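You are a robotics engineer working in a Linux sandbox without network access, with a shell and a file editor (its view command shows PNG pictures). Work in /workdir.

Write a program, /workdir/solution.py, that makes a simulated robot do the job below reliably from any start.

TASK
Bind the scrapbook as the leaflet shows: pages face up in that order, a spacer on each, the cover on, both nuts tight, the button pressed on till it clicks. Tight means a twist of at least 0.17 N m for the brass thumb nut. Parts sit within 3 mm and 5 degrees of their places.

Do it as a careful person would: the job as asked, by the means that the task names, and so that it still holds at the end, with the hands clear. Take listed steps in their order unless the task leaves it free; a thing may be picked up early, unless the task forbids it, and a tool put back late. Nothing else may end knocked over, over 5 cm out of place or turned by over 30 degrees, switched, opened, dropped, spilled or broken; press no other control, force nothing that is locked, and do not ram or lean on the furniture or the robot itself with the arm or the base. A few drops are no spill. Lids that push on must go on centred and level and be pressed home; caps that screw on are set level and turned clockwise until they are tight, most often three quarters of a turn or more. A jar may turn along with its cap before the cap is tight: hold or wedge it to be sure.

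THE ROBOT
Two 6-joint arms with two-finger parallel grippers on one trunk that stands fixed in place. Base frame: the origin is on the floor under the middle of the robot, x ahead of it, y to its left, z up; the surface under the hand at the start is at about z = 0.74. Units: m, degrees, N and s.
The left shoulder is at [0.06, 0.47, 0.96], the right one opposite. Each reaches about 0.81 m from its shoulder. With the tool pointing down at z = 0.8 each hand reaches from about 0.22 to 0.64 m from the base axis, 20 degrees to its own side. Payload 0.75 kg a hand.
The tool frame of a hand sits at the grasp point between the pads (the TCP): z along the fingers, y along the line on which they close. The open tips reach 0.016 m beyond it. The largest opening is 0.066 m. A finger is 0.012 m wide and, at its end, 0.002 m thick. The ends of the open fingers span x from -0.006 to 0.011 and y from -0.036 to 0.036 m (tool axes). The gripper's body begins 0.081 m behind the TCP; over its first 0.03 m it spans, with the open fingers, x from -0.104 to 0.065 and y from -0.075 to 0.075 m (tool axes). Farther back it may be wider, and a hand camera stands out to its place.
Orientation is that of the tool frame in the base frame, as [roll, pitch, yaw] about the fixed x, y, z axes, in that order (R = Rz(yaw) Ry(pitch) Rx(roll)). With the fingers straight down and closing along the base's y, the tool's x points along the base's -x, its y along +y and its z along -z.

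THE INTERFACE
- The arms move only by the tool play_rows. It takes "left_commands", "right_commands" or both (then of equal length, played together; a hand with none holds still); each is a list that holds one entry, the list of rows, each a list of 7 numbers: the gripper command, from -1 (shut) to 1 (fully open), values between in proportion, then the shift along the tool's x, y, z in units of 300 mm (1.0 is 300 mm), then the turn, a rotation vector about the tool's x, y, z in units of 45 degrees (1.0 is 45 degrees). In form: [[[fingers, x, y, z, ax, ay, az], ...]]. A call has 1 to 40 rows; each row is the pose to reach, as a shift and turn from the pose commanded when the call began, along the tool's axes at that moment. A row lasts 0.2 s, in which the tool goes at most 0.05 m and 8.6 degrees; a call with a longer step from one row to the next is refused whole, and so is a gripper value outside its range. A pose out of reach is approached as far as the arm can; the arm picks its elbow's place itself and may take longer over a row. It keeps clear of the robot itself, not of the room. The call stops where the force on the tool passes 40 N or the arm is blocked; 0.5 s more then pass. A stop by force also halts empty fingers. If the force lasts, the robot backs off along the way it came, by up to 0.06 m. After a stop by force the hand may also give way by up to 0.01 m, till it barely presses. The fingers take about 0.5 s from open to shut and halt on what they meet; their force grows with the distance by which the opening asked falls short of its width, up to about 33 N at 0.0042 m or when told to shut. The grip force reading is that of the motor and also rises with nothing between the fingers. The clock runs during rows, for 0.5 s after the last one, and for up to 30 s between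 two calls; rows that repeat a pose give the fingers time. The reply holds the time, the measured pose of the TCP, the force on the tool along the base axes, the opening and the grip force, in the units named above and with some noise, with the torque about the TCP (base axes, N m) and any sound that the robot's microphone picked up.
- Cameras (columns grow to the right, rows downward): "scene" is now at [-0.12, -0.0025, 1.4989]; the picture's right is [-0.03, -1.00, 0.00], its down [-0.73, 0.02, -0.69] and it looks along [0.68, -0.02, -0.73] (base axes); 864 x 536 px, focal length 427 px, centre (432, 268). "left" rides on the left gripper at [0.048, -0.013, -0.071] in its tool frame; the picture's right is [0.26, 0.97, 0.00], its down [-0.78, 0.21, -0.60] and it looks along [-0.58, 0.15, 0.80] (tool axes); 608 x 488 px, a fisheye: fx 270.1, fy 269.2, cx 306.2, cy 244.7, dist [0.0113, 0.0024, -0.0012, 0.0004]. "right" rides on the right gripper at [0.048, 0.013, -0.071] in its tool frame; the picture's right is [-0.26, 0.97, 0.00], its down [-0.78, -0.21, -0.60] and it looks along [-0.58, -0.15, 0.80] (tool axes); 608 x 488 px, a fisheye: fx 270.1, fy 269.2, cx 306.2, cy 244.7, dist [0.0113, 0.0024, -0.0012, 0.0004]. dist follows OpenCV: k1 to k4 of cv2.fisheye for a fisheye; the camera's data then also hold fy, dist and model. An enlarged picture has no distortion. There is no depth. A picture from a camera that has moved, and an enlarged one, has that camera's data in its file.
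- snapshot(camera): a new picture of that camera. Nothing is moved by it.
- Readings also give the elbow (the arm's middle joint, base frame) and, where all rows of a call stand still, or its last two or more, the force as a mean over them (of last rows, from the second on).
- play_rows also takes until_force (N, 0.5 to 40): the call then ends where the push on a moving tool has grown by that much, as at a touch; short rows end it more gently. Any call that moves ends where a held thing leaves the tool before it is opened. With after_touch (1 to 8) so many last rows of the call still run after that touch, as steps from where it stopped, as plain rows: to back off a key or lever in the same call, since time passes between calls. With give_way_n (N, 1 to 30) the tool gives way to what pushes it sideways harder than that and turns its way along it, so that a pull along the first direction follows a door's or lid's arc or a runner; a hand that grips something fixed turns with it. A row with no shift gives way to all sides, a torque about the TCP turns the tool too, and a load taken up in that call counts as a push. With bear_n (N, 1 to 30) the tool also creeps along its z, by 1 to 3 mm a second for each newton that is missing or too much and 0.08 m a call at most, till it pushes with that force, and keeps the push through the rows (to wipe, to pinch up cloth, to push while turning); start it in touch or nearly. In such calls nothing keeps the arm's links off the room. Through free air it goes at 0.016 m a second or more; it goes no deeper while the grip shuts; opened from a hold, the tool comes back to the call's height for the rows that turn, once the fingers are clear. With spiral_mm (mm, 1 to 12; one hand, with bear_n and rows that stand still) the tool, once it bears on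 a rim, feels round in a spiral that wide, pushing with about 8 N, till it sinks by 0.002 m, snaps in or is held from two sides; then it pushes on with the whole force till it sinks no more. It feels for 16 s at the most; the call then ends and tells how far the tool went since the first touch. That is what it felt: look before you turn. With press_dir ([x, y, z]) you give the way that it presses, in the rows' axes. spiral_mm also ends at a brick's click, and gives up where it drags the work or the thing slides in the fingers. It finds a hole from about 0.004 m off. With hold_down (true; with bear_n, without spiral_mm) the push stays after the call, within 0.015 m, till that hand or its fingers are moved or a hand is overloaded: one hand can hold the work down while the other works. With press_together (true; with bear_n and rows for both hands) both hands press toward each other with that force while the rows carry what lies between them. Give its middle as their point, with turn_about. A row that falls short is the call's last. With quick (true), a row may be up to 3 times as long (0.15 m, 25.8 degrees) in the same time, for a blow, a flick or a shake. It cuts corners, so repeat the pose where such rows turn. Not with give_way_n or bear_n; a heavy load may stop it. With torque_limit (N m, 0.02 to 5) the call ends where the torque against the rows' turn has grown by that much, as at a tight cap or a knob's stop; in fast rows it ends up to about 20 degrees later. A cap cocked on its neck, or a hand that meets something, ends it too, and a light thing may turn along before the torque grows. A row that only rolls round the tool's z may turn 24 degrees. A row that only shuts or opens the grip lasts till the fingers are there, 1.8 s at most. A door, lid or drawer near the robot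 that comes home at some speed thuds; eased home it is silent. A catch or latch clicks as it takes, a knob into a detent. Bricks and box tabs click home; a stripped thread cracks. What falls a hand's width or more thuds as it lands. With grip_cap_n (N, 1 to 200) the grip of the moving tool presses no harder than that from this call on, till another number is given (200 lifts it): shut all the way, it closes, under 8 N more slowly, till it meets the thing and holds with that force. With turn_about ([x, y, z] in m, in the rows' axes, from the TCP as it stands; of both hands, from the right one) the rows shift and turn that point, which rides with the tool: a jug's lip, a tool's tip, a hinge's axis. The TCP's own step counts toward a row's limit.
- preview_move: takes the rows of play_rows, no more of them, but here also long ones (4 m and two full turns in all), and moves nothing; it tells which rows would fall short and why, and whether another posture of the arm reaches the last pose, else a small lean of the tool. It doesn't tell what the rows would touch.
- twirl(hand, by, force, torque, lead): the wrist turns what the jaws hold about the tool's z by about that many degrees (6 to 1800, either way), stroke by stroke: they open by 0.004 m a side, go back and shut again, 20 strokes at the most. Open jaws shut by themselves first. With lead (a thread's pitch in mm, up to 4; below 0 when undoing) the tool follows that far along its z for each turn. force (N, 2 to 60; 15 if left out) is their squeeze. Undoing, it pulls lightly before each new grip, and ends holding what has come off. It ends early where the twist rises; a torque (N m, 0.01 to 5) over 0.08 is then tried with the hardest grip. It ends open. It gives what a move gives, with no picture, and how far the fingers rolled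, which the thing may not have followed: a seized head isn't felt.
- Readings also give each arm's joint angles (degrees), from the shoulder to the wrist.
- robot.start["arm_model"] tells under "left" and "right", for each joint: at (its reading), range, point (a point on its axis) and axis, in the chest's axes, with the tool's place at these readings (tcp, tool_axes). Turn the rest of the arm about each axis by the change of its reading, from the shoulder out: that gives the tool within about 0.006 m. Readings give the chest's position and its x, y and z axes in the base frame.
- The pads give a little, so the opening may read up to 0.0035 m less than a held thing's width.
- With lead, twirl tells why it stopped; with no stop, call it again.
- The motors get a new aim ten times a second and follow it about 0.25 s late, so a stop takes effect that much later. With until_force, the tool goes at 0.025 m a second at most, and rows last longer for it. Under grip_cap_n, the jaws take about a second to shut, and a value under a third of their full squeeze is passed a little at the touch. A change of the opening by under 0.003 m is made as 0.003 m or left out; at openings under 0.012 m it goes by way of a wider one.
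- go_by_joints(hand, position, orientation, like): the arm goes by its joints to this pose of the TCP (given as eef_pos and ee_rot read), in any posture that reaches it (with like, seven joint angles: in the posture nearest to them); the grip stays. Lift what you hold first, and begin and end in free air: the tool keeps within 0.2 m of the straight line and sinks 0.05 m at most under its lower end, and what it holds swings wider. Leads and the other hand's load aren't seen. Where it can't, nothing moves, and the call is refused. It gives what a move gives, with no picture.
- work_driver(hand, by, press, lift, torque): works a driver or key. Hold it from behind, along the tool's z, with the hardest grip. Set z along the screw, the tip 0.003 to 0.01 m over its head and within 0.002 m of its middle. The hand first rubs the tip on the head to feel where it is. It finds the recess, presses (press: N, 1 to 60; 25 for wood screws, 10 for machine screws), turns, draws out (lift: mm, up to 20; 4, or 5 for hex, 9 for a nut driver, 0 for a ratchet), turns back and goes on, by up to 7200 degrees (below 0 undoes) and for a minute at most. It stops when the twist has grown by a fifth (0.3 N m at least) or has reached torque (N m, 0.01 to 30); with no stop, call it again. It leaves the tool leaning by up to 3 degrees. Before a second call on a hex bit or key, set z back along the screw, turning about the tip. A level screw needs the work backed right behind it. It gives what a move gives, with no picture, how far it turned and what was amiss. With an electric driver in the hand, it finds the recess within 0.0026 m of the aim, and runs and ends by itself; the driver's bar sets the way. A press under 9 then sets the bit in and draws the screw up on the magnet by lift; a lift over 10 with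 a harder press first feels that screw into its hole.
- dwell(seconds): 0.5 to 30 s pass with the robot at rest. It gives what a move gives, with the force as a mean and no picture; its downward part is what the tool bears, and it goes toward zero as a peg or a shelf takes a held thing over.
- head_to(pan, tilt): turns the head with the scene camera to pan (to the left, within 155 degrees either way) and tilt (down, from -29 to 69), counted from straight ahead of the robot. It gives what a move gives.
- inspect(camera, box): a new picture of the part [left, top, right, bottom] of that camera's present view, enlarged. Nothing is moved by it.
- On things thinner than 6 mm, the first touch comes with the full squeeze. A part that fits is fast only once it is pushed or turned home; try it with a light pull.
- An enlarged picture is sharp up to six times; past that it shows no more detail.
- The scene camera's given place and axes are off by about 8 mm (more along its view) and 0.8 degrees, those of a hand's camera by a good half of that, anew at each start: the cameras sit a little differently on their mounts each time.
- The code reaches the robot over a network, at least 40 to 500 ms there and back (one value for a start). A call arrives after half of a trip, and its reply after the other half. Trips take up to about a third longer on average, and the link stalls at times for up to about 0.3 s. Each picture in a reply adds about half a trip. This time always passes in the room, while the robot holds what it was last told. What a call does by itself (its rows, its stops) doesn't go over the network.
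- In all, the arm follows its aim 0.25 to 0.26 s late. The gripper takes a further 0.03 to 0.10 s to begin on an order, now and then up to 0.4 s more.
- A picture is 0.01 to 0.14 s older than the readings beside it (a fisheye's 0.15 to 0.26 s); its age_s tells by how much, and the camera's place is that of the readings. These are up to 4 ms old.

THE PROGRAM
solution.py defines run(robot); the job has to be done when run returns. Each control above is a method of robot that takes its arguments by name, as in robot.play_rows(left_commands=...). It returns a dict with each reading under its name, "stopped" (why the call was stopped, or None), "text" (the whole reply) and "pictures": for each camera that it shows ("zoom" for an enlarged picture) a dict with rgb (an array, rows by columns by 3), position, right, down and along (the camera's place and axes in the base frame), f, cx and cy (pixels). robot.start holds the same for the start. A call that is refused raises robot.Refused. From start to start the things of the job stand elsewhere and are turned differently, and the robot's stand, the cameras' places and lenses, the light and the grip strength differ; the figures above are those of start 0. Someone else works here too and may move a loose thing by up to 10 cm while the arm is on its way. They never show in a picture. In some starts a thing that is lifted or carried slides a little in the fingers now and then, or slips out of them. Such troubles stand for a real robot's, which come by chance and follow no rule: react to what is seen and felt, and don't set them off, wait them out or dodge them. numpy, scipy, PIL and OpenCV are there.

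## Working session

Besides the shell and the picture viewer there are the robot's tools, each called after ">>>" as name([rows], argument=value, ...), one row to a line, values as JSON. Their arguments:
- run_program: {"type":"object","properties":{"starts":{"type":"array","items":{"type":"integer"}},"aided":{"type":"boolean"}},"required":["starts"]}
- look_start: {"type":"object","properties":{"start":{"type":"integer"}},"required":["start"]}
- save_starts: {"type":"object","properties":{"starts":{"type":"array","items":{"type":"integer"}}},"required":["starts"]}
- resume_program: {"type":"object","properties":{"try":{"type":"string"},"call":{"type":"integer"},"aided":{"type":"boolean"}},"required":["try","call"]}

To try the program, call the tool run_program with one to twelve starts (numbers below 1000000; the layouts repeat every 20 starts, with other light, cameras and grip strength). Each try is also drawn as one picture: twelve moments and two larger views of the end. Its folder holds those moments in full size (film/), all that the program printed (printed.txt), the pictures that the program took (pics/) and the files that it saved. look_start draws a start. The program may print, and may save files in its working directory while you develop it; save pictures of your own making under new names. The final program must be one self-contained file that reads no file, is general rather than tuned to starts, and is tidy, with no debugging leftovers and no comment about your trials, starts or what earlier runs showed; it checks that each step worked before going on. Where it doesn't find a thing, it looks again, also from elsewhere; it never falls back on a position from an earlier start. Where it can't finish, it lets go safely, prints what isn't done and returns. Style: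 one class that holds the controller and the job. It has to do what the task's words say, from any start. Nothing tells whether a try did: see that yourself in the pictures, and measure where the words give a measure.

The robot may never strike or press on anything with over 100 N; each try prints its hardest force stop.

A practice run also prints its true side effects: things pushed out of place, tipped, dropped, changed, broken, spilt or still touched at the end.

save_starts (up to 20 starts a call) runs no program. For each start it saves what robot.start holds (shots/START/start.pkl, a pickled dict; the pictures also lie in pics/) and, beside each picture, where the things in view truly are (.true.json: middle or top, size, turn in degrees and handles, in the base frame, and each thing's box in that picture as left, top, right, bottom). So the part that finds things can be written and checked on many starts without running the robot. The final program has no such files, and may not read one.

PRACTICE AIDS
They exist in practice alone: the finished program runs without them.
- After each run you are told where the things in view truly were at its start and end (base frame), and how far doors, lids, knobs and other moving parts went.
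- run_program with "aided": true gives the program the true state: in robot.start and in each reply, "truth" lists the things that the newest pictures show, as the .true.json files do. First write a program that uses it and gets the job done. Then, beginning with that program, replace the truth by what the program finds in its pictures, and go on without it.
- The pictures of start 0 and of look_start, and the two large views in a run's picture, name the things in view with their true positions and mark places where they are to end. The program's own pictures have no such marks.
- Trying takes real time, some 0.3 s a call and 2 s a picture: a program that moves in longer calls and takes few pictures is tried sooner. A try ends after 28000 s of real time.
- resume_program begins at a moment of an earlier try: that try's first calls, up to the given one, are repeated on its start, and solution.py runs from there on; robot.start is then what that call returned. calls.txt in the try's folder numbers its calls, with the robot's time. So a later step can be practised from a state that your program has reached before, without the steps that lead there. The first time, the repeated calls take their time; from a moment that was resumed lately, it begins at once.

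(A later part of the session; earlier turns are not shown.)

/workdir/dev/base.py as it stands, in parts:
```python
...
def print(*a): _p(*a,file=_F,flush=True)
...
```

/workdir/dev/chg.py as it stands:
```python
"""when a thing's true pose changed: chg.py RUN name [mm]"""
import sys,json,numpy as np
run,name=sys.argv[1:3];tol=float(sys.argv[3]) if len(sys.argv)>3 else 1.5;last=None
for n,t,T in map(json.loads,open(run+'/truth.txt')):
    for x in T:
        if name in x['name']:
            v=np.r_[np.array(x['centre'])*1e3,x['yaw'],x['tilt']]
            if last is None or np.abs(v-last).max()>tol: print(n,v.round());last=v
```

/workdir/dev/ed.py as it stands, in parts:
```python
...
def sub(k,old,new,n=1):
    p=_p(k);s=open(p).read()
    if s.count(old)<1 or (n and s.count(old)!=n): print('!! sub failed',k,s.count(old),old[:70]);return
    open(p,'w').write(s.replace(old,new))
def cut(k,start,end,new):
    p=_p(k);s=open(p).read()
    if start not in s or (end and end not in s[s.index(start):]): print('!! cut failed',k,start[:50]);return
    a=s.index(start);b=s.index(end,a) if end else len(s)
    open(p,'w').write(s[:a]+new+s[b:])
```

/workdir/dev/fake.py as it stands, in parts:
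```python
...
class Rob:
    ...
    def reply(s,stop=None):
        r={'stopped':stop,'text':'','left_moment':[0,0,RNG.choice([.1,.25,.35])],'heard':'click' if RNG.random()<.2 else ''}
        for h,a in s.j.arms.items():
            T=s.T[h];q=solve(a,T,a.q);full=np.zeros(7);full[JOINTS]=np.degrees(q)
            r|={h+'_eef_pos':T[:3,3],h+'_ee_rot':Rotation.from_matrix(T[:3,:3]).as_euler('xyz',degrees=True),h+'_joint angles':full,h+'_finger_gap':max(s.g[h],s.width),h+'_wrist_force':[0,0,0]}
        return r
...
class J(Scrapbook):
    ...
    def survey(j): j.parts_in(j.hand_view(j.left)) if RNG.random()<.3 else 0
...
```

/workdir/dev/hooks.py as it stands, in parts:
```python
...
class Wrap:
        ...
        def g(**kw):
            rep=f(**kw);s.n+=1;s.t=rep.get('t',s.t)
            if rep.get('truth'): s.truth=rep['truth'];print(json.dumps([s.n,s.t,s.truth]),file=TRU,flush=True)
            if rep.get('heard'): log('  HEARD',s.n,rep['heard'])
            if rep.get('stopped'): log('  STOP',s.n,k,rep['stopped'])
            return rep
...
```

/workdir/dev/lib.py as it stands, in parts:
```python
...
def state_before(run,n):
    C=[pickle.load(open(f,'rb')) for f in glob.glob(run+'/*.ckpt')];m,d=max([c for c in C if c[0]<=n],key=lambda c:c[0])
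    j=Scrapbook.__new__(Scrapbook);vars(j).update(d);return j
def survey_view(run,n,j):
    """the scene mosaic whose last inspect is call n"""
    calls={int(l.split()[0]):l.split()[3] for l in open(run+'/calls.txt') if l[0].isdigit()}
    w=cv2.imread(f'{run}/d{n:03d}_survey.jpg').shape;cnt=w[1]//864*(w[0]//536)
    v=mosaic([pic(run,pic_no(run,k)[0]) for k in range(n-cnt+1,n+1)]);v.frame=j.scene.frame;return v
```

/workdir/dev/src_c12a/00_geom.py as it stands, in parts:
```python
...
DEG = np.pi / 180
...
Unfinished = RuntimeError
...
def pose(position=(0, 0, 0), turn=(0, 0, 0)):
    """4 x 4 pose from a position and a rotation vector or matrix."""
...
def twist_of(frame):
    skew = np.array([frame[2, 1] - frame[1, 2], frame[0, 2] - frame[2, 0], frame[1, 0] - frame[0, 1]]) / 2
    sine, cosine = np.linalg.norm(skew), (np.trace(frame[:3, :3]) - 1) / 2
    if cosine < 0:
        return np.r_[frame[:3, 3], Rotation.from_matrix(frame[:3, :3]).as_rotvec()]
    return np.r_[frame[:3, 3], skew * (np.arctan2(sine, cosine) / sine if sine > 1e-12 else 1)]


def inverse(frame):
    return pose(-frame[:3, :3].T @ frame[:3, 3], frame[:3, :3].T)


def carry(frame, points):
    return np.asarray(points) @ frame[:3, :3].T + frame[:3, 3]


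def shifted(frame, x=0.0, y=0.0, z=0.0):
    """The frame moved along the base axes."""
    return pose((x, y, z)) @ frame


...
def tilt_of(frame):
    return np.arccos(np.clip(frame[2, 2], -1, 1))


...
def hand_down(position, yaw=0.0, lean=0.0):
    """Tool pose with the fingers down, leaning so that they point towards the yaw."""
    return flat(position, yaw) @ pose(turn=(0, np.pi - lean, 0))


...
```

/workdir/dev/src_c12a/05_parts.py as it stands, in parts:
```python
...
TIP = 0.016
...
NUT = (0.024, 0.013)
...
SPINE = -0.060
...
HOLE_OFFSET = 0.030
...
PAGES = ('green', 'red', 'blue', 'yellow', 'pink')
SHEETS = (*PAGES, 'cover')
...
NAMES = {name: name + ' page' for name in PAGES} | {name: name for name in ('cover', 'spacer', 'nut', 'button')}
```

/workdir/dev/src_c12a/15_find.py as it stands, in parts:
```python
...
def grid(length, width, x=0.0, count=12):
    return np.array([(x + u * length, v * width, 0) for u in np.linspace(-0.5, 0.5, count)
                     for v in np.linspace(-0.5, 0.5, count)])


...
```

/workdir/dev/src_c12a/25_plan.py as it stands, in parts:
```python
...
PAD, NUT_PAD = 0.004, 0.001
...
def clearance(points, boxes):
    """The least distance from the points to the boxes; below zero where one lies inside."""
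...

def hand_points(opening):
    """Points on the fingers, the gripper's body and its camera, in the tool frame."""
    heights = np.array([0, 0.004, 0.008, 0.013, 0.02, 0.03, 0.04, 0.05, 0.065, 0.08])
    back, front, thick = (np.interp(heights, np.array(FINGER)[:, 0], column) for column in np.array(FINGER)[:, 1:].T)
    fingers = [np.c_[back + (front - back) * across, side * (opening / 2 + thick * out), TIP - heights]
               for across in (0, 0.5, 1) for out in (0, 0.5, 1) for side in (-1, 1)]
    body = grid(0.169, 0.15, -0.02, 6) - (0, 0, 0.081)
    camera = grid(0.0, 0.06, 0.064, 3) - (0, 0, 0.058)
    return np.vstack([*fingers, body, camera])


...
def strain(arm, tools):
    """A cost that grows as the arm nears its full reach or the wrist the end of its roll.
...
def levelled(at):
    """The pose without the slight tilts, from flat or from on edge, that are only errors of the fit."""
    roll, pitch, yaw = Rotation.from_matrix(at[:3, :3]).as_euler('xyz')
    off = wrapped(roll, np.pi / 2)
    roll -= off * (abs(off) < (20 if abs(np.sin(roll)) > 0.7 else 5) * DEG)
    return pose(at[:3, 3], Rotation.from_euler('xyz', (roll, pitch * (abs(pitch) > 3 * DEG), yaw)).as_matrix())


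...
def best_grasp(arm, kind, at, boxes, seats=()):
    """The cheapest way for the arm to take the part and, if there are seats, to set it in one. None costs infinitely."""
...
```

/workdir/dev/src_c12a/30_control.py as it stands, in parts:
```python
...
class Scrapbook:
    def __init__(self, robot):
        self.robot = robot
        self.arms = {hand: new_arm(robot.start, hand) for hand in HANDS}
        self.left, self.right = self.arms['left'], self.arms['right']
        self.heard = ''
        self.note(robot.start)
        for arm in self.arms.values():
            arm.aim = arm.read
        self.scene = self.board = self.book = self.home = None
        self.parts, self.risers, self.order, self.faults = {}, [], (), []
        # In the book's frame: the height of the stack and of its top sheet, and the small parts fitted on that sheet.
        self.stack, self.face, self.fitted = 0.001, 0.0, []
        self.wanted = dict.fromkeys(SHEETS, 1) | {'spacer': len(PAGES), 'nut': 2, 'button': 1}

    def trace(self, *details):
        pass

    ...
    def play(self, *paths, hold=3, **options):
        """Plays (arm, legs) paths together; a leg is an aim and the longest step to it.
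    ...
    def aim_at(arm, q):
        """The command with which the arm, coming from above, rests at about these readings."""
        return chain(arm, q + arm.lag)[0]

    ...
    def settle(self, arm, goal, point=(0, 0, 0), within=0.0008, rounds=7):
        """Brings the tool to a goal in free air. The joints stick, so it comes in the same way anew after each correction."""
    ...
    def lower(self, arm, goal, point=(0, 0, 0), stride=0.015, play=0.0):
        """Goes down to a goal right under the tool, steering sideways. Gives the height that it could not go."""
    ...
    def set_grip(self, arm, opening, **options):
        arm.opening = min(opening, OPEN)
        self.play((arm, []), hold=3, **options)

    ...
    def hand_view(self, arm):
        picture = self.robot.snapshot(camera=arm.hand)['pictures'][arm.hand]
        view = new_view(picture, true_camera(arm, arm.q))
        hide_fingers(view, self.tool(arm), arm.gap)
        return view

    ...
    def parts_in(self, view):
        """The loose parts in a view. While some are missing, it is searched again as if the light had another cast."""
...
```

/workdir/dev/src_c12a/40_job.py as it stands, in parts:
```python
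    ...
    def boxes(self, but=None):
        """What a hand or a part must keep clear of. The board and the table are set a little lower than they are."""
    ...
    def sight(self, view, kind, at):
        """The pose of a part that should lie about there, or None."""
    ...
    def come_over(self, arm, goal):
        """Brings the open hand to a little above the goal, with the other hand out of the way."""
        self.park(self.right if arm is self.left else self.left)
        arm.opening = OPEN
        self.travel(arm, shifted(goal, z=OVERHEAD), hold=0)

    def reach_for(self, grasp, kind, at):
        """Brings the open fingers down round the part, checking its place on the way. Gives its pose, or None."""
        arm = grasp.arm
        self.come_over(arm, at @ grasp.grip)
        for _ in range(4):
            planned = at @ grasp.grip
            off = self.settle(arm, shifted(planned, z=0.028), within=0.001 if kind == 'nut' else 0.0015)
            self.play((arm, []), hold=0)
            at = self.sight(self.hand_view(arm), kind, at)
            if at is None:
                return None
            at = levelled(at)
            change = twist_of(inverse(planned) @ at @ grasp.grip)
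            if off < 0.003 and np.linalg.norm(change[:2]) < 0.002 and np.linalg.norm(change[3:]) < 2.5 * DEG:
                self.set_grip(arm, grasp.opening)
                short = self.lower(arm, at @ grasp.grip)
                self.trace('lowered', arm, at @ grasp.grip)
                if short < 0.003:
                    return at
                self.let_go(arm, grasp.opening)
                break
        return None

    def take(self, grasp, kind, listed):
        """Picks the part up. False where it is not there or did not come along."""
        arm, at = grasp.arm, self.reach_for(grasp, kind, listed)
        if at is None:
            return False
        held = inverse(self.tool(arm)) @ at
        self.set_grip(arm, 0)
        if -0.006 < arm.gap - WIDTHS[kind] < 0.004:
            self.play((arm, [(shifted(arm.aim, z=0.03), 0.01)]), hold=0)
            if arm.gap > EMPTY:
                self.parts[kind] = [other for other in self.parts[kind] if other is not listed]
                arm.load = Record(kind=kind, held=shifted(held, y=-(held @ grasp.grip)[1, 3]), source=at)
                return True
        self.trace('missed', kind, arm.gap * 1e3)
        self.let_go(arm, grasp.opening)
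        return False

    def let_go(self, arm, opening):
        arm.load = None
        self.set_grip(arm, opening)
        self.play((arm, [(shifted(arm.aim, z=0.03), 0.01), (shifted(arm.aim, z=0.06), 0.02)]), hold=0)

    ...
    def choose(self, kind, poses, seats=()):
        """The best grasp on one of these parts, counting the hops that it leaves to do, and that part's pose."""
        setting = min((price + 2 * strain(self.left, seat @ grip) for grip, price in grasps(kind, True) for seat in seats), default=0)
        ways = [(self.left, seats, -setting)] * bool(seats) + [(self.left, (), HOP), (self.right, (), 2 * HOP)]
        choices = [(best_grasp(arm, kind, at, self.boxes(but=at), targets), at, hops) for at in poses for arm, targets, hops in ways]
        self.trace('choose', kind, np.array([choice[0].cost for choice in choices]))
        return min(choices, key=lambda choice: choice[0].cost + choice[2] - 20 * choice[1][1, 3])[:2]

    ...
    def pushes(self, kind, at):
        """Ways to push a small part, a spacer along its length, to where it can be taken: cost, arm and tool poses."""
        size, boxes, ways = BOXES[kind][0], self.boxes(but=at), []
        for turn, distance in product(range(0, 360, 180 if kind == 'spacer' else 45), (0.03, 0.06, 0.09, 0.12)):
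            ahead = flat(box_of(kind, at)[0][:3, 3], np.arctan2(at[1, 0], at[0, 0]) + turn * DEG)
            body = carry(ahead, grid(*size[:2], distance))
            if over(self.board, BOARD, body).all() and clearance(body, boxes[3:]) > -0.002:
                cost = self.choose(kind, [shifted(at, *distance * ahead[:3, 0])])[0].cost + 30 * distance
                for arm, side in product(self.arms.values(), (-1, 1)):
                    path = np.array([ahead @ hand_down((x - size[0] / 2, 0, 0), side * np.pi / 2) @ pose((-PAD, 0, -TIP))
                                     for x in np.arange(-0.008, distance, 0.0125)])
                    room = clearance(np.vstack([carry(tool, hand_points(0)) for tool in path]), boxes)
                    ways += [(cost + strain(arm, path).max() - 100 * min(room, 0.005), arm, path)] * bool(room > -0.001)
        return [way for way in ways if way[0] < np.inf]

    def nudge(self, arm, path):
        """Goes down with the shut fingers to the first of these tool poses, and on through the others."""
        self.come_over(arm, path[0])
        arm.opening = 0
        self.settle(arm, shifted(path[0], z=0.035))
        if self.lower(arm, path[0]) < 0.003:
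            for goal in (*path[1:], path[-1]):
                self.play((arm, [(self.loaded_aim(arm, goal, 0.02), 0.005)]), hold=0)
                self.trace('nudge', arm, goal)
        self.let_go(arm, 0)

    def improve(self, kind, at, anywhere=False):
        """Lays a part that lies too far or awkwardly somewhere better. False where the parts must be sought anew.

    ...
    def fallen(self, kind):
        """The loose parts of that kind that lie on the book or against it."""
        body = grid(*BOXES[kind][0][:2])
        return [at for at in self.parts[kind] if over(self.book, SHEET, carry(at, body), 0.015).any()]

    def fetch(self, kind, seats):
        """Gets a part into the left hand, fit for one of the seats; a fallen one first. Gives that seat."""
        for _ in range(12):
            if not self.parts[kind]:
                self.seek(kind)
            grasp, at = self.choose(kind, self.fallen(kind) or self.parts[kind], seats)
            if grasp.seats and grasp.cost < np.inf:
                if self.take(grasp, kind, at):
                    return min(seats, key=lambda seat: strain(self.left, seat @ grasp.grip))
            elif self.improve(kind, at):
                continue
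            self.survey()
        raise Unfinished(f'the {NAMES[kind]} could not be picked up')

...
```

```bash
cd /workdir; sed -n 170,235p runs/041_start141/out.txt | cut -c1-150 | sed 's/; the comm.*//'; python3 dev/chg.py runs/041_start141 'pink' | tail -n 12
```

```text
432   lowered r miss [0.2 0.6 0.3] [-0.   0.3  0.5]  F [-0.  1.  2.] gap 33.8 D 482
436   held spacer sh 0.95 n 75 at [334.8  -8.4 819.9] d [-0.2 -0.3  0.7] [-0.   0.7 -0.1]
439   laid r miss [-0.7  1.  -0.3] [ 0.4 -0.  -0.2]  F [1. 0. 2.] gap 18.8 D 537
441   choose spacer [inf inf 0.1 0.8 0.7 0.1]
447   sight spacer sh 0.96 n 146 at [336.   -9.4 754.7] d [ 1.4 -0.5 -0.3] [-0.4 -1.7  0.1]
451   lowered l miss [ 1.9 -0.1 -0.4] [-0.5 -0.3  0. ]  F [-3.  5.  3.] gap 33.8 D 522
will drop spacer -0.08959928294909401 0.003755973052525697
DROP 457 row 1 of 9
459   LOST spacer [513.1 221.8 889.8]
461   sight spacer sh 0.79 n 115 at [514.  220.1 798.7] d [-0.2 -1.5  3.8] [ 6.7 -1.4 -0.2]
463   sight spacer sh 0.87 n 103 at [509.7 219.4 795. ] d [-4.5 -2.2  0. ] [0.5 3.9 0.3]
467 survey t 794 [453.7 161.7] 0.3 gr0 re0 bl0 ye0 pi1 co1 sp2 nu2 bu1 
467   choose spacer [inf inf inf]
467   choose spacer [inf inf]
467   choose spacer [inf inf]
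467   choose spacer [6.5 inf]
467   choose spacer [ 4. inf]
478   nudge l miss [ 9.  -2.   3.6] [-0.6 -0.4 -0.1]  F [-9.  5.  4.] gap 0.0 D 465
479   nudge l miss [5.3 1.7 1.3] [-0.4 -0.1 -0. ]  F [-7.  4.  3.] gap 0.0 D 480
480   nudge l miss [11.8  2.5  2.4] [-0.4 -0.7  1. ]  F [-17.   7.   8.] gap 0.0 D 487
481   nudge l miss [9.  2.1 0.4] [-0.7 -1.4  1.9]  F [-24.  11.  16.] gap 0.0 D 492
487 survey t 838 [453.8 161.8] 0.3 gr0 re0 bl0 ye0 pi1 co1 sp2 nu2 bu1 
487   choose spacer [8.4 6.4 inf]
  STOP 491 play_rows stopped in row 7 (left hand): the force on the tool passed its limit at 44 N (the readings are from after the stop)
491   behind [  6.5  -3.8  34.2 -16.5  17.4 -37.3]
493   sight spacer sh 0.91 n 108 at [543.9 256.9 755.7] d [-1.  -0.1  0.7] [-0.7  0.1  0.2]
  STOP 497 play_rows stopped in row 9 (left hand): the force on the tool passed its limit at 43 N (the readings are from after the stop)
497   behind [  6.6  -2.8  31.1 -11.7  22.2 -28.4]
499   sight spacer sh 0.95 n 113 at [543.6 256.7 755.8] d [-0.3 -0.2  0.1] [-0.4  0.3  0. ]
501   lowered l miss [ -4.4   2.2 -31.3] [ 0.4  0.7 -0. ]  F [-3.  1.  8.] gap 27.5 D 515
507 survey t 882 [453.9 161.7] 0.3 gr0 re0 bl0 ye0 pi1 co1 sp2 nu2 bu1 
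507   choose spacer [8.4 6.3 inf]
  STOP 512 play_rows stopped in row 8 (left hand): the force on the tool passed its limit at 45 N (the readings are from after the stop)
512   behind [  6.9  -2.9  33.6 -11.7  26.5 -44. ]
514   sight spacer sh 0.92 n 110 at [543.8 256.7 755.7] d [-1.1 -0.3  0.7] [-0.5  0.1  0. ]
517   lowered l miss [ -3.6   2.4 -21.5] [0.5 1.3 1.6]  F [-4.  3. 17.] gap 27.0 D 512
523 survey t 910 [453.9 161.7] 0.3 gr0 re0 bl0 ye0 pi1 co1 sp2 nu2 bu1 
523   choose spacer [8.4 6.4 inf]
  STOP 528 play_rows stopped in row 8 (left hand): the force on the tool passed its limit at 46 N (the readings are from after the stop)
528   behind [  6.8  -3.2  33.7 -10.4  24.4 -30. ]
530   sight spacer sh 0.98 n 117 at [543.8 256.8 755.9] d [-1.1 -0.2  0.9] [-0.5  0.2  0.1]
533   lowered l miss [ -3.8   3.2 -23.6] [0.5 1.1 1. ]  F [-6.  3. 18.] gap 27.8 D 513
539 survey t 945 [454.  161.6] 0.3 gr0 re0 bl0 ye0 pi1 co1 sp2 nu2 bu1 
539   choose spacer [8.5 6.3 inf]
  STOP 544 play_rows stopped in row 9 (left hand): the force on the tool passed its limit at 41 N (the readings are from after the stop)
544   behind [  7.5  -4.4  33.3 -11.6  31.6 -41.4]
546   sight spacer sh 0.94 n 112 at [543.9 256.8 755.5] d [-1.  -0.2  0.5] [-0.3  0.1  0.1]
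549   lowered l miss [ -3.8   2.7 -22.9] [0.4 1.4 1.7]  F [-6.  4. 18.] gap 27.2 D 513
555 survey t 983 [454.  161.6] 0.3 gr0 re0 bl0 ye0 pi1 co1 sp2 nu2 bu1 
555   choose spacer [8.5 6.3 inf]
  STOP 562 play_rows stopped in row 8 (left hand): the force on the tool passed its limit at 46 N (the readings are from after the stop)
562   behind [ 18.3  -8.7  43.3 -20.3  59.5   6.4]
564   sight spacer sh 0.94 n 112 at [543.8 256.7 755.6] d [-1.2 -0.3  0.6] [-0.6 -0.   0.1]
  STOP 568 play_rows stopped in row 9 (left hand): the force on the tool passed its limit at 46 N (the readings are from after the stop)
568   behind [  6.4  -4.   31.4  -9.9  24.2 -39.9]
570   sight spacer sh 0.94 n 112 at [543.9 256.6 755.5] d [ 0.1 -0.1 -0.1] [-0.5  0.1 -0.1]
573   lowered l miss [ -7.1  -4.8 -19. ] [ 0.3  1.1 -0.1]  F [-2.  3. 11.] gap 27.1 D 514
579 survey t 1034 [454.1 161.6] 0.2 gr0 re0 bl0 ye0 pi1 co1 sp2 nu2 bu1 
579   choose spacer [inf 6.2 inf]
579   choose spacer [6.2 inf]
579   choose spacer [6.2 inf]
579   hop spacer left [545.  256.9 755. ] [342.7 501.2 755. ]
584   sight spacer sh 0.91 n 116 at [544.  256.9 754.6] d [-1.   0.  -0.4] [ 1.  -0.3 -0.2]
588   lowered l miss [-0.2  0.3  0.6] [-0.5 -0.6 -0.1]  F [-10.   5.   2.] gap 33.6 D 575
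592   held spacer sh 0.89 n 74 at [341.1 496.4 819.4] d [-1.1  0.4  0.9] [-0.3  0.2 -0.3]
597   laid l miss [1.1 0.  0.4] [-0.1 -0.1 -0.3]  F [-0. -0.  3.] gap 18.8 D 331
1074 [511. 128. 804. -89.   0.]
1075 [512. 103. 804. -89.   0.]
1076 [513.  80. 804. -89.   0.]
1077 [513.  40. 804. -89.   0.]
1078 [513.  29. 804. -89.   0.]
1079 [513.   3. 804. -89.   0.]
1080 [513. -24. 804. -89.   0.]
1081 [513. -30. 804. -89.   0.]
1099 [520. -31. 804. -90.   0.]
1100 [528. -33. 804. -91.   0.]
1120 [531. -33. 804. -91.   0.]
1121 [535. -34. 804. -92.   0.]
```

```bash
cd /workdir; PYTHONPATH=dev python3 - <<'E'
from ed import *
sub('25','''    heights = np.array([0, 0.004, 0.008, 0.013, 0.02, 0.03, 0.04, 0.05, 0.065, 0.08])
''','''    heights = np.arange(0, 0.081, 0.005)
''')
sub('25','''for across in (0, 0.5, 1) for out in (0, 0.5, 1) for side in (-1, 1)]
    body = grid(0.169, 0.15, -0.02, 6) - (0, 0, 0.081)
    camera = grid(0.0, 0.06, 0.064, 3) - (0, 0, 0.058)
''','''for across in (0, 0.5, 1) for out in (0, 0.25, 0.5, 0.75, 1) for side in (-1, 1) if across != 0.5 or out in (0, 1)]
    body = grid(0.169, 0.15, -0.02, 16) - (0, 0, 0.081)
    camera = grid(0.03, 0.06, 0.049, 7) - (0, 0, 0.058)
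''')
sub('25','''def hand_points(opening):''','''def widened(boxes, margin):
    return [(frame, np.add(size, (2 * margin, 2 * margin, 0))) for frame, size in boxes]


def hand_points(opening):''')
sub('30','''        self.wanted = dict.fromkeys(SHEETS, 1) | {'spacer': len(PAGES), 'nut': 2, 'button': 1}
''','''        self.wanted = dict.fromkeys(SHEETS, 1) | {'spacer': len(PAGES), 'nut': 2, 'button': 1}
        # The room that a grasp must have to spare. It grows while the hand meets something on its way down.
        self.caution = 0.0
''')
cut('40','''        for _ in range(4):
            planned = at @ grasp.grip''','''    def take(self, grasp''','''        for _ in range(4):
            planned = at @ grasp.grip
            off = self.settle(arm, shifted(planned, z=0.028), within=0.001 if kind == 'nut' else 0.0015)
            if self.reply['stopped']:
                break
            self.play((arm, []), hold=0)
            at = self.sight(self.hand_view(arm), kind, at)
            if at is None:
                return None
            at = levelled(at)
            change = twist_of(inverse(planned) @ at @ grasp.grip)
            if off < 0.003 and np.linalg.norm(change[:2]) < 0.002 and np.linalg.norm(change[3:]) < 2.5 * DEG:
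                self.set_grip(arm, grasp.opening)
                short = self.lower(arm, at @ grasp.grip)
                self.trace('lowered', arm, at @ grasp.grip)
                if short < 0.003:
                    return at
                break
        self.caution = min(self.caution + 0.004, 0.012)
        self.trace('blocked', kind)
        self.let_go(arm, arm.opening)
        return None

''')
sub('40','''        choices = [(best_grasp(arm, kind, at, self.boxes(but=at), targets), at, hops) for at in poses for arm, targets, hops in ways]
''','''        choices = [(best_grasp(arm, kind, at, widened(self.boxes(but=at), self.caution), targets), at, hops)
                   for at in poses for arm, targets, hops in ways]
''')
cut('40','''                for arm, side in product(self.arms.values(), (-1, 1)):''','''        return [way for way in ways''','''                for arm, side, lean in product(self.arms.values(), (-1, 1), (0, 12, 24) if cost < np.inf else ()):
                    path = np.array([ahead @ hand_down((x - size[0] / 2, 0, 0), side * np.pi / 2, lean * DEG) @ pose((-PAD, 0, -TIP))
                                     for x in np.arange(-0.008, distance, 0.0125)])
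                    hand = np.vstack([carry(tool, hand_points(0)) for tool in path])
                    if strain(arm, path).max() < np.inf and clearance(hand, boxes) > -0.001:
                        room = clearance(hand[hand[:, 2] > ahead[2, 3] + 0.02], boxes)
                        ways.append((cost + strain(arm, path).max() + lean / 24 + 1000 * max(0, 0.012 - room), arm, path))
''')
sub('40','''        return [way for way in ways if way[0] < np.inf]
''','''        return ways
''')
sub('40','''                self.trace('nudge', arm, goal)
        self.let_go(arm, 0)
''','''                self.trace('nudge', arm, goal)
        slack = self.aim_at(arm, arm.q)
        self.play((arm, [(slack, 0.006), (slack @ pose((0, 0, -0.03)), 0.006)]), hold=0)
        self.let_go(arm, 0)
''')
sub('40','''fit for one of the seats; a fallen one first. Gives that seat."""
''','''fit for one of the seats; a fallen one first. Gives that seat."""
        self.caution = 0.0
''')
E
cat dev/ed.py; grep -n "def state_before" -A22 dev/lib.py; grep -n "def grid" -A6 src/00_geom.py; sed -n '/def reach_for/,/def let_go/p' src/40_job.py | head -40
```

```text
"""usage in a script: from ed import *; sub('15',old,new); cut('40',start,end,new)"""
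import glob
def _p(k): return glob.glob(f'/workdir/src/{k}*.py')[0] if len(k)==2 else k
def sub(k,old,new,n=1):
    p=_p(k);s=open(p).read()
    if s.count(old)<1 or (n and s.count(old)!=n): print('!! sub failed',k,s.count(old),old[:70]);return
    open(p,'w').write(s.replace(old,new))
def cut(k,start,end,new):
    p=_p(k);s=open(p).read()
    if start not in s or (end and end not in s[s.index(start):]): print('!! cut failed',k,start[:50]);return
    a=s.index(start);b=s.index(end,a) if end else len(s)
    open(p,'w').write(s[:a]+new+s[b:])
40:def state_before(run,n):
41-    C=[pickle.load(open(f,'rb')) for f in glob.glob(run+'/*.ckpt')];m,d=max([c for c in C if c[0]<=n],key=lambda c:c[0])
42-    j=Scrapbook.__new__(Scrapbook);vars(j).update(d);return j
43-def survey_view(run,n,j):
44-    """the scene mosaic whose last inspect is call n"""
45-    calls={int(l.split()[0]):l.split()[3] for l in open(run+'/calls.txt') if l[0].isdigit()}
46-    w=cv2.imread(f'{run}/d{n:03d}_survey.jpg').shape;cnt=w[1]//864*(w[0]//536)
47-    v=mosaic([pic(run,pic_no(run,k)[0]) for k in range(n-cnt+1,n+1)]);v.frame=j.scene.frame;return v
    def reach_for(self, grasp, kind, at):
        """Brings the open fingers down round the part, checking its place on the way. Gives its pose, or None."""
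        arm = grasp.arm
        self.come_over(arm, at @ grasp.grip)
        for _ in range(4):
            planned = at @ grasp.grip
            off = self.settle(arm, shifted(planned, z=0.028), within=0.001 if kind == 'nut' else 0.0015)
            if self.reply['stopped']:
                break
            self.play((arm, []), hold=0)
            at = self.sight(self.hand_view(arm), kind, at)
            if at is None:
                return None
            at = levelled(at)
            change = twist_of(inverse(planned) @ at @ grasp.grip)
            if off < 0.003 and np.linalg.norm(change[:2]) < 0.002 and np.linalg.norm(change[3:]) < 2.5 * DEG:
                self.set_grip(arm, grasp.opening)
                short = self.lower(arm, at @ grasp.grip)
                self.trace('lowered', arm, at @ grasp.grip)
                if short < 0.003:
                    return at
                break
        self.caution = min(self.caution + 0.004, 0.012)
        self.trace('blocked', kind)
        self.let_go(arm, arm.opening)
        return None

    def take(self, grasp, kind, listed):
        """Picks the part up. False where it is not there or did not come along."""
        arm, at = grasp.arm, self.reach_for(grasp, kind, listed)
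        if at is None:
            return False
        held = inverse(self.tool(arm)) @ at
        self.set_grip(arm, 0)
        if -0.006 < arm.gap - WIDTHS[kind] < 0.004:
            self.play((arm, [(shifted(arm.aim, z=0.03), 0.01)]), hold=0)
            if arm.gap > EMPTY:
                self.parts[kind] = [other for other in self.parts[kind] if other is not listed]
                arm.load = Record(kind=kind, held=shifted(held, y=-(held @ grasp.grip)[1, 3]), source=at)
                return True
```

```bash
cd /workdir; sed -i 's/for _ in range(12):\n            if not self.parts/XX/' src/40_job.py; PYTHONPATH=dev python3 - <<'E'
from ed import *
sub('40','''        for _ in range(12):
            if not self.parts[kind]:''','''        for _ in range(15):
            if not self.parts[kind]:''')
E
cat > dev/v23.py <<'E'
exec(open('dev/lib.py').read())
import time,sys
for s,n,kind,wanted in [(134,403,'spacer',0),(134,532,'spacer',0),(137,336,'spacer',0),(140,621,'spacer',0),(141,467,'spacer',0),(141,487,'spacer',0),(141,889,'nut',1),(142,0,'spacer',0)]:
    run='runs/041_start%d'%s
    if not n: n=[int(l.split()[0]) for l in open(run+'/out.txt') if ' survey ' in l and int(l.split()[0])<544][-1]
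    j=state_before(run,n);j.caution=0
    if wanted: j.wanted['nut']=1;j.fitted=[('nut',pose((SPINE,-HOLE_OFFSET,j.stack+NUT[1])))]
    v=survey_view(run,n,j);j.parts=j.parts_in(v);F=j.fallen(kind)
    if not F: print(s,n,'none fallen');continue
    at=F[0];print(s,n,at[:3,3]*1e3,'tilt %.0f'%(tilt_of(at)/DEG),'stack',j.stack)
    for k in ('nut','button'):
        if k!=kind: j.parts[k]=[p for p in j.parts[k] if np.linalg.norm(p[:2,3]-at[:2,3])>.12]
    for c in (0,.004,.008,.012):
        j.caution=c;t=time.time();g=j.choose(kind,[at])[0]
        if g.cost<np.inf: T=at@g.grip;print('   caution',c,'cost %.1f'%g.cost,g.arm.hand,'z',T[:3,2].round(2),'x',T[:3,0].round(2),'%.1fs'%(time.time()-t))
        else:
            P=j.pushes(kind,at)
            if P: c_,arm,path=min(P,key=lambda p:p[0]);print('   caution',c,'push',len(P),'cost %.1f'%c_,arm.hand,carry(path[0],(PAD,0,TIP))*1e3,carry(path[-1],(PAD,0,TIP))*1e3,'z',path[0][:3,2].round(2),'%.1fs'%(time.time()-t))
            else: print('   caution',c,'no push')
E
python3 dev/v23.py
```

```text
134 403 [437.86 155.23 765.26] tilt 16 stack 0.037000000000000005
   caution 0 cost 1.1 left z [ 0.23 -0.02 -0.97] x [-0.06  1.   -0.04] 0.1s
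   caution 0.004 cost 3.1 left z [ 0.23 -0.02 -0.97] x [-0.06  1.   -0.04] 0.2s
   caution 0.008 cost 5.9 left z [ 0.24 -0.16 -0.96] x [-0.03  0.98 -0.18] 0.3s
   caution 0.012 cost 9.6 left z [ 0.24 -0.16 -0.96] x [-0.03  0.98 -0.18] 0.3s
134 532 [442.04 155.48 764.48] tilt 60 stack 0.037000000000000005
   caution 0 no push
   caution 0.004 no push
   caution 0.008 no push
   caution 0.012 no push
137 336 [510.76 239.89 758.34] tilt 16 stack 0.026
   caution 0 push 16 cost 3.9 left [568.76 239.79 758.34] [506.26 239.9  758.34] z [-0.   -0.41 -0.91] 1.0s
   caution 0.004 push 16 cost 5.5 left [568.76 239.79 758.34] [506.26 239.9  758.34] z [-0.   -0.41 -0.91] 1.0s
   caution 0.008 push 16 cost 8.6 left [452.76 239.99 758.34] [490.26 239.93 758.34] z [-0.   -0.41 -0.91] 1.0s
   caution 0.012 push 4 cost 11.9 left [452.76 239.99 758.34] [490.26 239.93 758.34] z [-0.   -0.41 -0.91] 0.7s
140 621 [440.06 163.93 755.09] tilt 0 stack 0.04800000000000001
   caution 0 push 18 cost 4.4 left [441.41 105.94 755.09] [439.37 193.42 755.09] z [ 0.41  0.01 -0.91] 2.3s
   caution 0.004 push 18 cost 4.6 left [438.7  221.91 755.09] [440.75 134.43 755.09] z [ 0.41  0.01 -0.91] 2.4s
   caution 0.008 push 18 cost 5.1 left [441.41 105.94 755.09] [439.37 193.42 755.09] z [ 0.41  0.01 -0.91] 2.5s
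   caution 0.012 push 18 cost 5.5 left [441.41 105.94 755.09] [439.37 193.42 755.09] z [ 0.41  0.01 -0.91] 2.7s
141 467 [519.84 253.5  754.95] tilt 0 stack 0.037000000000000005
   caution 0 push 8 cost 8.5 left [577.84 254.08 754.95] [540.34 253.71 754.95] z [ 0.   -0.21 -0.98] 0.7s
   caution 0.004 push 8 cost 9.4 left [461.84 252.93 754.95] [499.34 253.3  754.95] z [ 0. -0. -1.] 0.7s
   caution 0.008 push 8 cost 10.0 left [461.84 252.93 754.95] [499.34 253.3  754.95] z [ 0. -0. -1.] 0.7s
   caution 0.012 push 4 cost 13.4 left [461.84 252.93 754.95] [499.34 253.3  754.95] z [ 0. -0. -1.] 0.6s
141 487 [544.87 256.98 755.02] tilt 0 stack 0.037000000000000005
   caution 0 cost 7.6 left z [ 0. -0. -1.] x [-1.    0.05 -0.  ] 0.2s
   caution 0.004 cost 10.4 left z [ 0. -0. -1.] x [-1.    0.05 -0.  ] 0.2s
   caution 0.008 cost 12.1 left z [ 0. -0. -1.] x [-1.    0.05 -0.  ] 0.2s
   caution 0.012 push 3 cost 15.0 left [602.8  253.99 755.02] [540.38 257.21 755.02] z [-0.02 -0.41 -0.91] 0.6s
141 889 [447.08 194.76 764.  ] tilt 0 stack 0.05900000000000001
   caution 0 cost 1.5 left z [ 0.45  0.   -0.89] x [-0.89 -0.   -0.45] 0.2s
   caution 0.004 cost 2.9 left z [ 0.34  0.   -0.94] x [-0.94 -0.   -0.34] 0.3s
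   caution 0.008 cost 4.1 left z [ 0.45  0.   -0.89] x [-0.89 -0.   -0.45] 0.3s
   caution 0.012 cost 5.7 left z [ 0.21  0.   -0.98] x [-0.98 -0.   -0.21] 0.3s
142 536 [502.05 251.07 757.82] tilt 12 stack 0.04800000000000001
   caution 0 push 20 cost 3.7 left [560.03 252.83 757.82] [497.56 250.93 757.82] z [ 0.01 -0.21 -0.98] 1.2s
   caution 0.004 push 20 cost 4.0 left [560.03 252.83 757.82] [472.57 250.17 757.82] z [ 0.01 -0.21 -0.98] 1.2s
   caution 0.008 push 20 cost 4.0 left [560.03 252.83 757.82] [472.57 250.17 757.82] z [ 0.01 -0.21 -0.98] 1.2s
   caution 0.012 push 16 cost 4.0 left [560.03 252.83 757.82] [472.57 250.17 757.82] z [ 0.01 -0.21 -0.98] 1.2s
```

```bash
cd /workdir; python3 - <<'E'
import json,cv2,numpy as np
TR={n:(t,T) for n,t,T in map(json.loads,open('runs/041_start141/truth.txt'))}
for n in (894,898):
    for x in TR[n][1]:
        if 'spacer' not in x['name']: print(n,x['name'][:12],np.round(np.array(x['centre'])*1e3,1),x.get('yaw'),x.get('tilt'))
a=cv2.imread('runs/041_start141/d894_sightnut.jpg');b=cv2.imread('runs/041_start141/d889_survey.jpg')
b=cv2.resize(b[100:344,480:784],None,fx=2,fy=2,interpolation=cv2.INTER_CUBIC)
cv2.imwrite('/tmp/a.png',np.hstack([a,b]))
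E
```

```text
894 green leaf p [511. 156. 760.] -91.0 0
894 red heart pa [511. 156. 771.] -91.0 0
894 blue domino  [511. 156. 782.] -91.0 0
894 yellow house [512. 157. 793.] -90.0 0
894 pink tile pa [511. 157. 804.] -90.0 0
894 black front  [511. 156. 815.] -91.0 0
894 brass thumb  [482. 217. 819.] 23.0 0
894 brass thumb  [444. 189. 757.] 3.0 0
894 orange cover [424.  39. 756.] 175.0 0
894 glue book pr [452. 157. 749.] -90.0 0
894 back cover w [512. 157. 788.] -91.0 0
898 green leaf p [511. 155. 760.] -90.0 0
898 red heart pa [512. 155. 771.] -90.0 0
898 blue domino  [512. 155. 782.] -90.0 0
898 yellow house [513. 156. 793.] -90.0 0
898 pink tile pa [512. 156. 803.] -90.0 1
898 black front  [512. 156. 814.] -90.0 1
898 brass thumb  [482. 216. 819.] 24.0 0
898 brass thumb  [444. 189. 757.] 3.0 0
898 orange cover [424.  39. 756.] 175.0 0
898 glue book pr [452. 157. 749.] -90.0 0
898 back cover w [512. 156. 788.] -90.0 0
```

View /tmp/a.png

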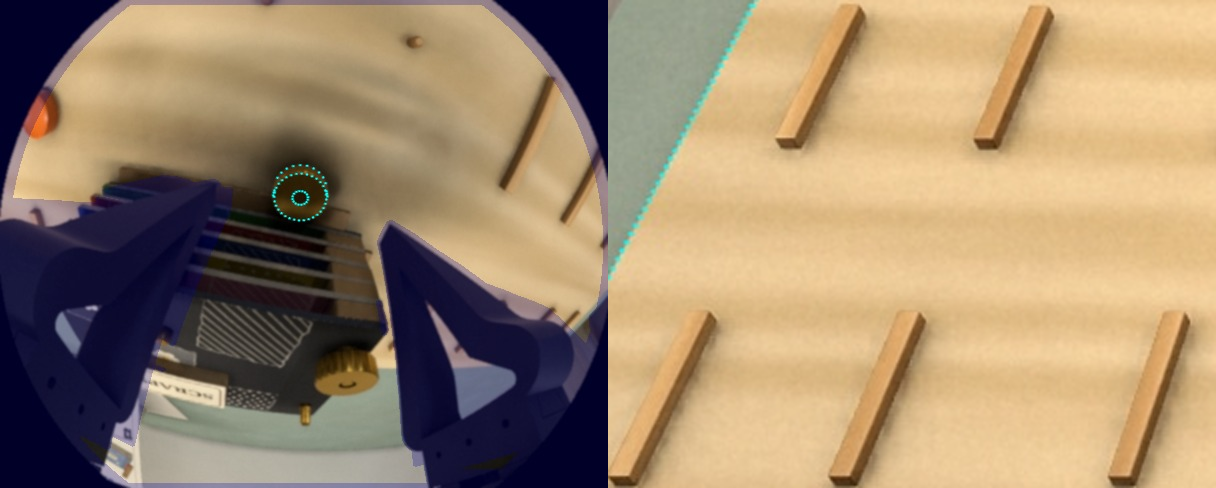

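```bash
cd /workdir; PYTHONPATH=dev python3 - <<'E'
from ed import *
cut('40','''    def reach_for(self, grasp, kind, at):''','''    def take(self, grasp''','''    def reach_for(self, grasp, kind, listed):
        """Brings the open fingers down round the part, checking its place on the way. Gives its pose, or None.

        Where the part is there but the hand has no room, the list keeps what was seen and the caution grows.
        """
        arm, at = grasp.arm, listed
        self.come_over(arm, at @ grasp.grip)
        for _ in range(4):
            planned = at @ grasp.grip
            off = self.settle(arm, shifted(planned, z=0.028), within=0.001 if kind == 'nut' else 0.0015)
            if self.reply['stopped']:
                break
            self.play((arm, []), hold=0)
            at = self.sight(self.hand_view(arm), kind, at)
            if at is None:
                return None
            listed[:] = at = levelled(at)
            change = twist_of(inverse(planned) @ at @ grasp.grip)
            if clearance(carry(at @ grasp.grip, hand_points(grasp.opening)), self.boxes(but=listed)) < -0.003:
                break
            if off < 0.003 and np.linalg.norm(change[:2]) < 0.002 and np.linalg.norm(change[3:]) < 2.5 * DEG:
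                self.set_grip(arm, grasp.opening)
                short = self.lower(arm, at @ grasp.grip)
                self.trace('lowered', arm, at @ grasp.grip)
                if short < 0.003:
                    return at
                break
        self.caution = min(self.caution + 0.004, 0.012)
        self.trace('blocked', kind)
        self.let_go(arm, arm.opening)
        return None

''')
sub('40','''            grasp, at = self.choose(kind, self.fallen(kind) or self.parts[kind], seats)
''','''            caution, (grasp, at) = self.caution, self.choose(kind, self.fallen(kind) or self.parts[kind], seats)
''')
sub('40','''                continue
            self.survey()
        raise Unfinished(f'the {NAMES[kind]} could not be picked up')''','''                continue
            if self.caution == caution:
                self.survey()
        raise Unfinished(f'the {NAMES[kind]} could not be picked up')''')
E
grep -n "opening=opening" src/25_plan.py; grep -n "class \|Record =" src/*.py; sed -n 1,60p dev/fake.py
```

```text
161:                    best = Record(cost=cost, grip=grasp, opening=opening, arm=arm, seats=seats)
src/30_control.py:33:class Scrapbook:
"""runs the job's code on a kinematic dummy, to catch plain errors: fake.py [mishap odds]"""
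exec(open('/workdir/dev/lib.py').read())
import os
run='runs/038_start112';RNG=np.random.default_rng(int(sys.argv[2]) if len(sys.argv)>2 else 0);ODD=float(sys.argv[1]) if sys.argv[1:] else 0
L=pic(run,pic_no(run,pickle.load(open(run+'/s15.ckpt','rb'))[0])[0],'left')
class Rob:
    Refused=KeyError
    def __init__(s,j): s.j=j;s.n=0;s.width=.02;s.turns=0
    def reply(s,stop=None):
        r={'stopped':stop,'text':'','left_moment':[0,0,RNG.choice([.1,.25,.35])],'heard':'click' if RNG.random()<.2 else ''}
        for h,a in s.j.arms.items():
            T=s.T[h];q=solve(a,T,a.q);full=np.zeros(7);full[JOINTS]=np.degrees(q)
            r|={h+'_eef_pos':T[:3,3],h+'_ee_rot':Rotation.from_matrix(T[:3,:3]).as_euler('xyz',degrees=True),h+'_joint angles':full,h+'_finger_gap':max(s.g[h],s.width),h+'_wrist_force':[0,0,0]}
        return r
    def play_rows(s,torque_limit=None,**kw):
        s.n+=1
        for h in HANDS:
            if h+'_commands' in kw:
                R=np.array(kw[h+'_commands'][0]);assert len(R)<=40 and np.abs(R[:,0]).max()<=1,R
                s.T[h]=s.T[h]@step(R[-1,1:]*ROW);s.g[h]=(R[-1,0]+1)/2*OPEN
        return s.reply('torque' if torque_limit and RNG.random()<.3 else None)
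    def snapshot(s,camera): return {'pictures':{camera:L}}
class J(Scrapbook):
    def sight(j,v,k,at): Scrapbook.sight(j,v,k,at);return at
    def take(j,g,k,at): j.robot.width=WIDTHS[k]-.001;return Scrapbook.take(j,g,k,at)
    def check_load(j,a):
        h=a.load.held;Scrapbook.check_load(j,a);a.load.held=h
        if RNG.random()<ODD: print('lost',a.load.kind);j.parts[a.load.kind].append(a.load.source);a.load=None;return False
        return True
    def in_place(j,k,at): Scrapbook.in_place(j,k,at);return k=='nut' and not j.wanted[k] or sum(map(len,j.parts.values()))<sum(j.wanted.values()) or not j.wanted[k]
    def survey(j): j.parts_in(j.hand_view(j.left)) if RNG.random()<.3 else 0
    def trace(j,t,*a): print(t,*a) if t in('hop','book moved','tighten') else 0
j=J.__new__(J);vars(j).update(pickle.load(open(run+'/book.ckpt','rb'))[1]);j.face=0;j.fitted=[];j.robot=r=Rob(j)
for a in j.arms.values(): a.lag[:]=0;a.aim=a.read
r.T={h:a.read for h,a in j.arms.items()};r.g={h:OPEN for h in HANDS};j.note(r.reply())
print(j.measure_book());j.assemble();print(j.faults,j.wanted,r.n)
```

```bash
cd /workdir; sed -i 's/j.face=0;j.fitted=\[\]/j.face=0;j.caution=0;j.fitted=[]/' dev/fake.py; sed -i 's/j=Scrapbook.__new__(Scrapbook);vars(j).update(d);return j/j=Scrapbook.__new__(Scrapbook);j.caution=0;vars(j).update(d);return j/' dev/lib.py; cat dev/v12.py; grep -n "Unfinished =\|Record" src/00_geom.py | head -3; nproc
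```

```text
exec(open('dev/lib.py').read())
class Fake(Scrapbook):
    def __init__(j,s):
        vars(j).update(vars(from_ckpt('runs/024_start43/stack.ckpt')));j.log=[]
        T=json.load(open(f'shots/{s}/pics/000_scene.true.json'))['things'];j.stack=.001;j.face=0;j.fitted=[]
        c=[t for t in T if 'board' in t['name']][0]['centre'];j.board=flat((*c[:2],BOARD_TOP),0);j.book=j.board@FRAME
        j.wanted=dict.fromkeys(SHEETS,1)|{'spacer':5,'nut':2,'button':1};j.parts={k:[] for k in j.wanted}
        for a in j.arms.values(): a.errors[6:12]=0;a.errors[6]=SH;a.load=None
        for t in T:
            n=t['name'];p=np.array(t['centre'])
            for k in SHEETS:
                if n.startswith('black' if k=='cover' else k): j.parts[k].append(flat((*p[:2],.761),t['yaw']*DEG))
            if 'spacer' in n:
                at=flat(p,(t['yaw']+90)*DEG);ti=t['tilt']%180
                if ti>25: at=min((at@pose(turn=(r*ti*DEG,0,0)) for r in (1,-1)),key=lambda a:a[0,2])
                elif ti: at=min((at@pose(turn=(0,r*ti*DEG,0)) for r in (1,-1)),key=lambda a:a[0,2])
                j.parts['spacer'].append(at)
            if 'nut' in n: j.parts['nut'].append(pose((*p[:2],.764)))
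            if 'button' in n: j.parts['button'].append(pose((*p[:2],.761)))
        j.risers=[inverse(j.board)@j.parts[n][0] for n in SHEETS]
    def survey(j): j.log.append('SURVEY')
    def seek(j,k): raise Unfinished('seek '+k)
    def take(j,g,k,at):
        j.parts[k]=[o for o in j.parts[k] if o is not at];g.arm.load=Record(kind=k,held=inverse(g.grip),source=at)
        j.log.append(('%s:%s%.0f'%(g.arm.hand[0],k[:2],g.cost)) if not g.seats else '%s%.0f'%(k[:2].upper(),g.cost));return True
    def lay_down(j,a,at): j.parts[a.load.kind].append(at);return True
    def topple(j,at):
        j.log.append('topple');j.parts['spacer']=[o if o is not at else flat((at[0,3]+.014,at[1,3],.744),np.arctan2(at[1,0],at[0,0])) for o in j.parts['spacer']]
    def slide_board(j,ax,pl):
        d=np.zeros(3);d[ax]=pl-j.board[ax,3]
        if abs(d[ax])<.015: return
        j.log.append('%s%+.0f'%('xy'[ax],d[ax]*1e3))
        def mv(at):
            if over(j.board,BOARD,at[:3,3]): return shifted(at,*d)
            return flat((*at[:2,3],.744),np.arctan2(at[1,0],at[0,0])) if tilt_of(at)<60*DEG else at
        j.parts={k:[mv(a) for a in v] for k,v in j.parts.items()};j.board=shifted(j.board,*d);j.book=j.board@FRAME
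SH=0
for s in map(int,sys.argv[1:]):
    j=Fake(s);home=j.board[:2,3].copy();t0=time.process_time()
    try:
        j.gather();j.slide_board(0,max(home[0]-.045,shoulder(j.left)[0]+.375));j.slide_board(1,.15)
        for k in [k for p in PAGES for k in (p,'spacer')]+['cover']:
            top=j.book@pose((0,0,j.stack))
            j.fetch(k,[top@flat((SPINE,0,.004),y) for y in (-np.pi/2,np.pi/2)] if k=='spacer' else [top@pose((0,0,.003))]);j.stack+=.008 if k=="spacer" else .003;j.face=j.face if k=="spacer" else j.stack;j.fitted=[("spacer",flat((SPINE,0,j.stack-.004),np.pi/2))]*(k=="spacer")
        for y in (-.03,.03): j.fetch('nut',turned(j.book@pose((SPINE,y,j.stack+.013))))
        j.fetch('button',turned(j.book@pose((*STUD[:2],j.stack+.01))))
    except Unfinished as e: j.log.append('FAIL '+str(e))
    print(s,' '.join(j.log),'| %.0fs'%(time.process_time()-t0),flush=True)
3:from types import SimpleNamespace as Record
16:Unfinished = RuntimeError
154:    return Record(hand=hand, side=1 if hand == 'left' else -1, axes=axes / np.linalg.norm(axes, axis=1)[:, None],
2
```

```bash
cd /workdir; python3 dev/fake.py 0.1 1 2>&1 | tail -8
```

```text
tighten 233.27017878258897 [   0.   -133.3  -133.3   116.64   16.66 -133.3    16.66 -133.3   116.64   16.66  116.64] sag -3.5061573711602234
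tighten 266.59449003724455 [   0.   -166.62   83.31  -16.66 -166.62   83.31 -166.62 -166.62   83.31   83.31 -166.62] sag -3.5061573711610006
tighten 199.9458675279334 [  0.   149.96 149.96  49.99 -99.97  49.99 -99.97  49.99  49.99  49.99 149.96] sag -3.5061573711605565
tighten 199.94586752793342 [  0.    49.99 149.96  49.99 149.96 -99.97  49.99 149.96  49.99 149.96 -99.97] sag -3.5061573711605565
lost button
lost button
lost button
['the nuts do not stay tight'] {'green': 0, 'red': 0, 'blue': 0, 'yellow': 0, 'pink': 0, 'cover': 0, 'spacer': 0, 'nut': 0, 'button': 0} 2279
```

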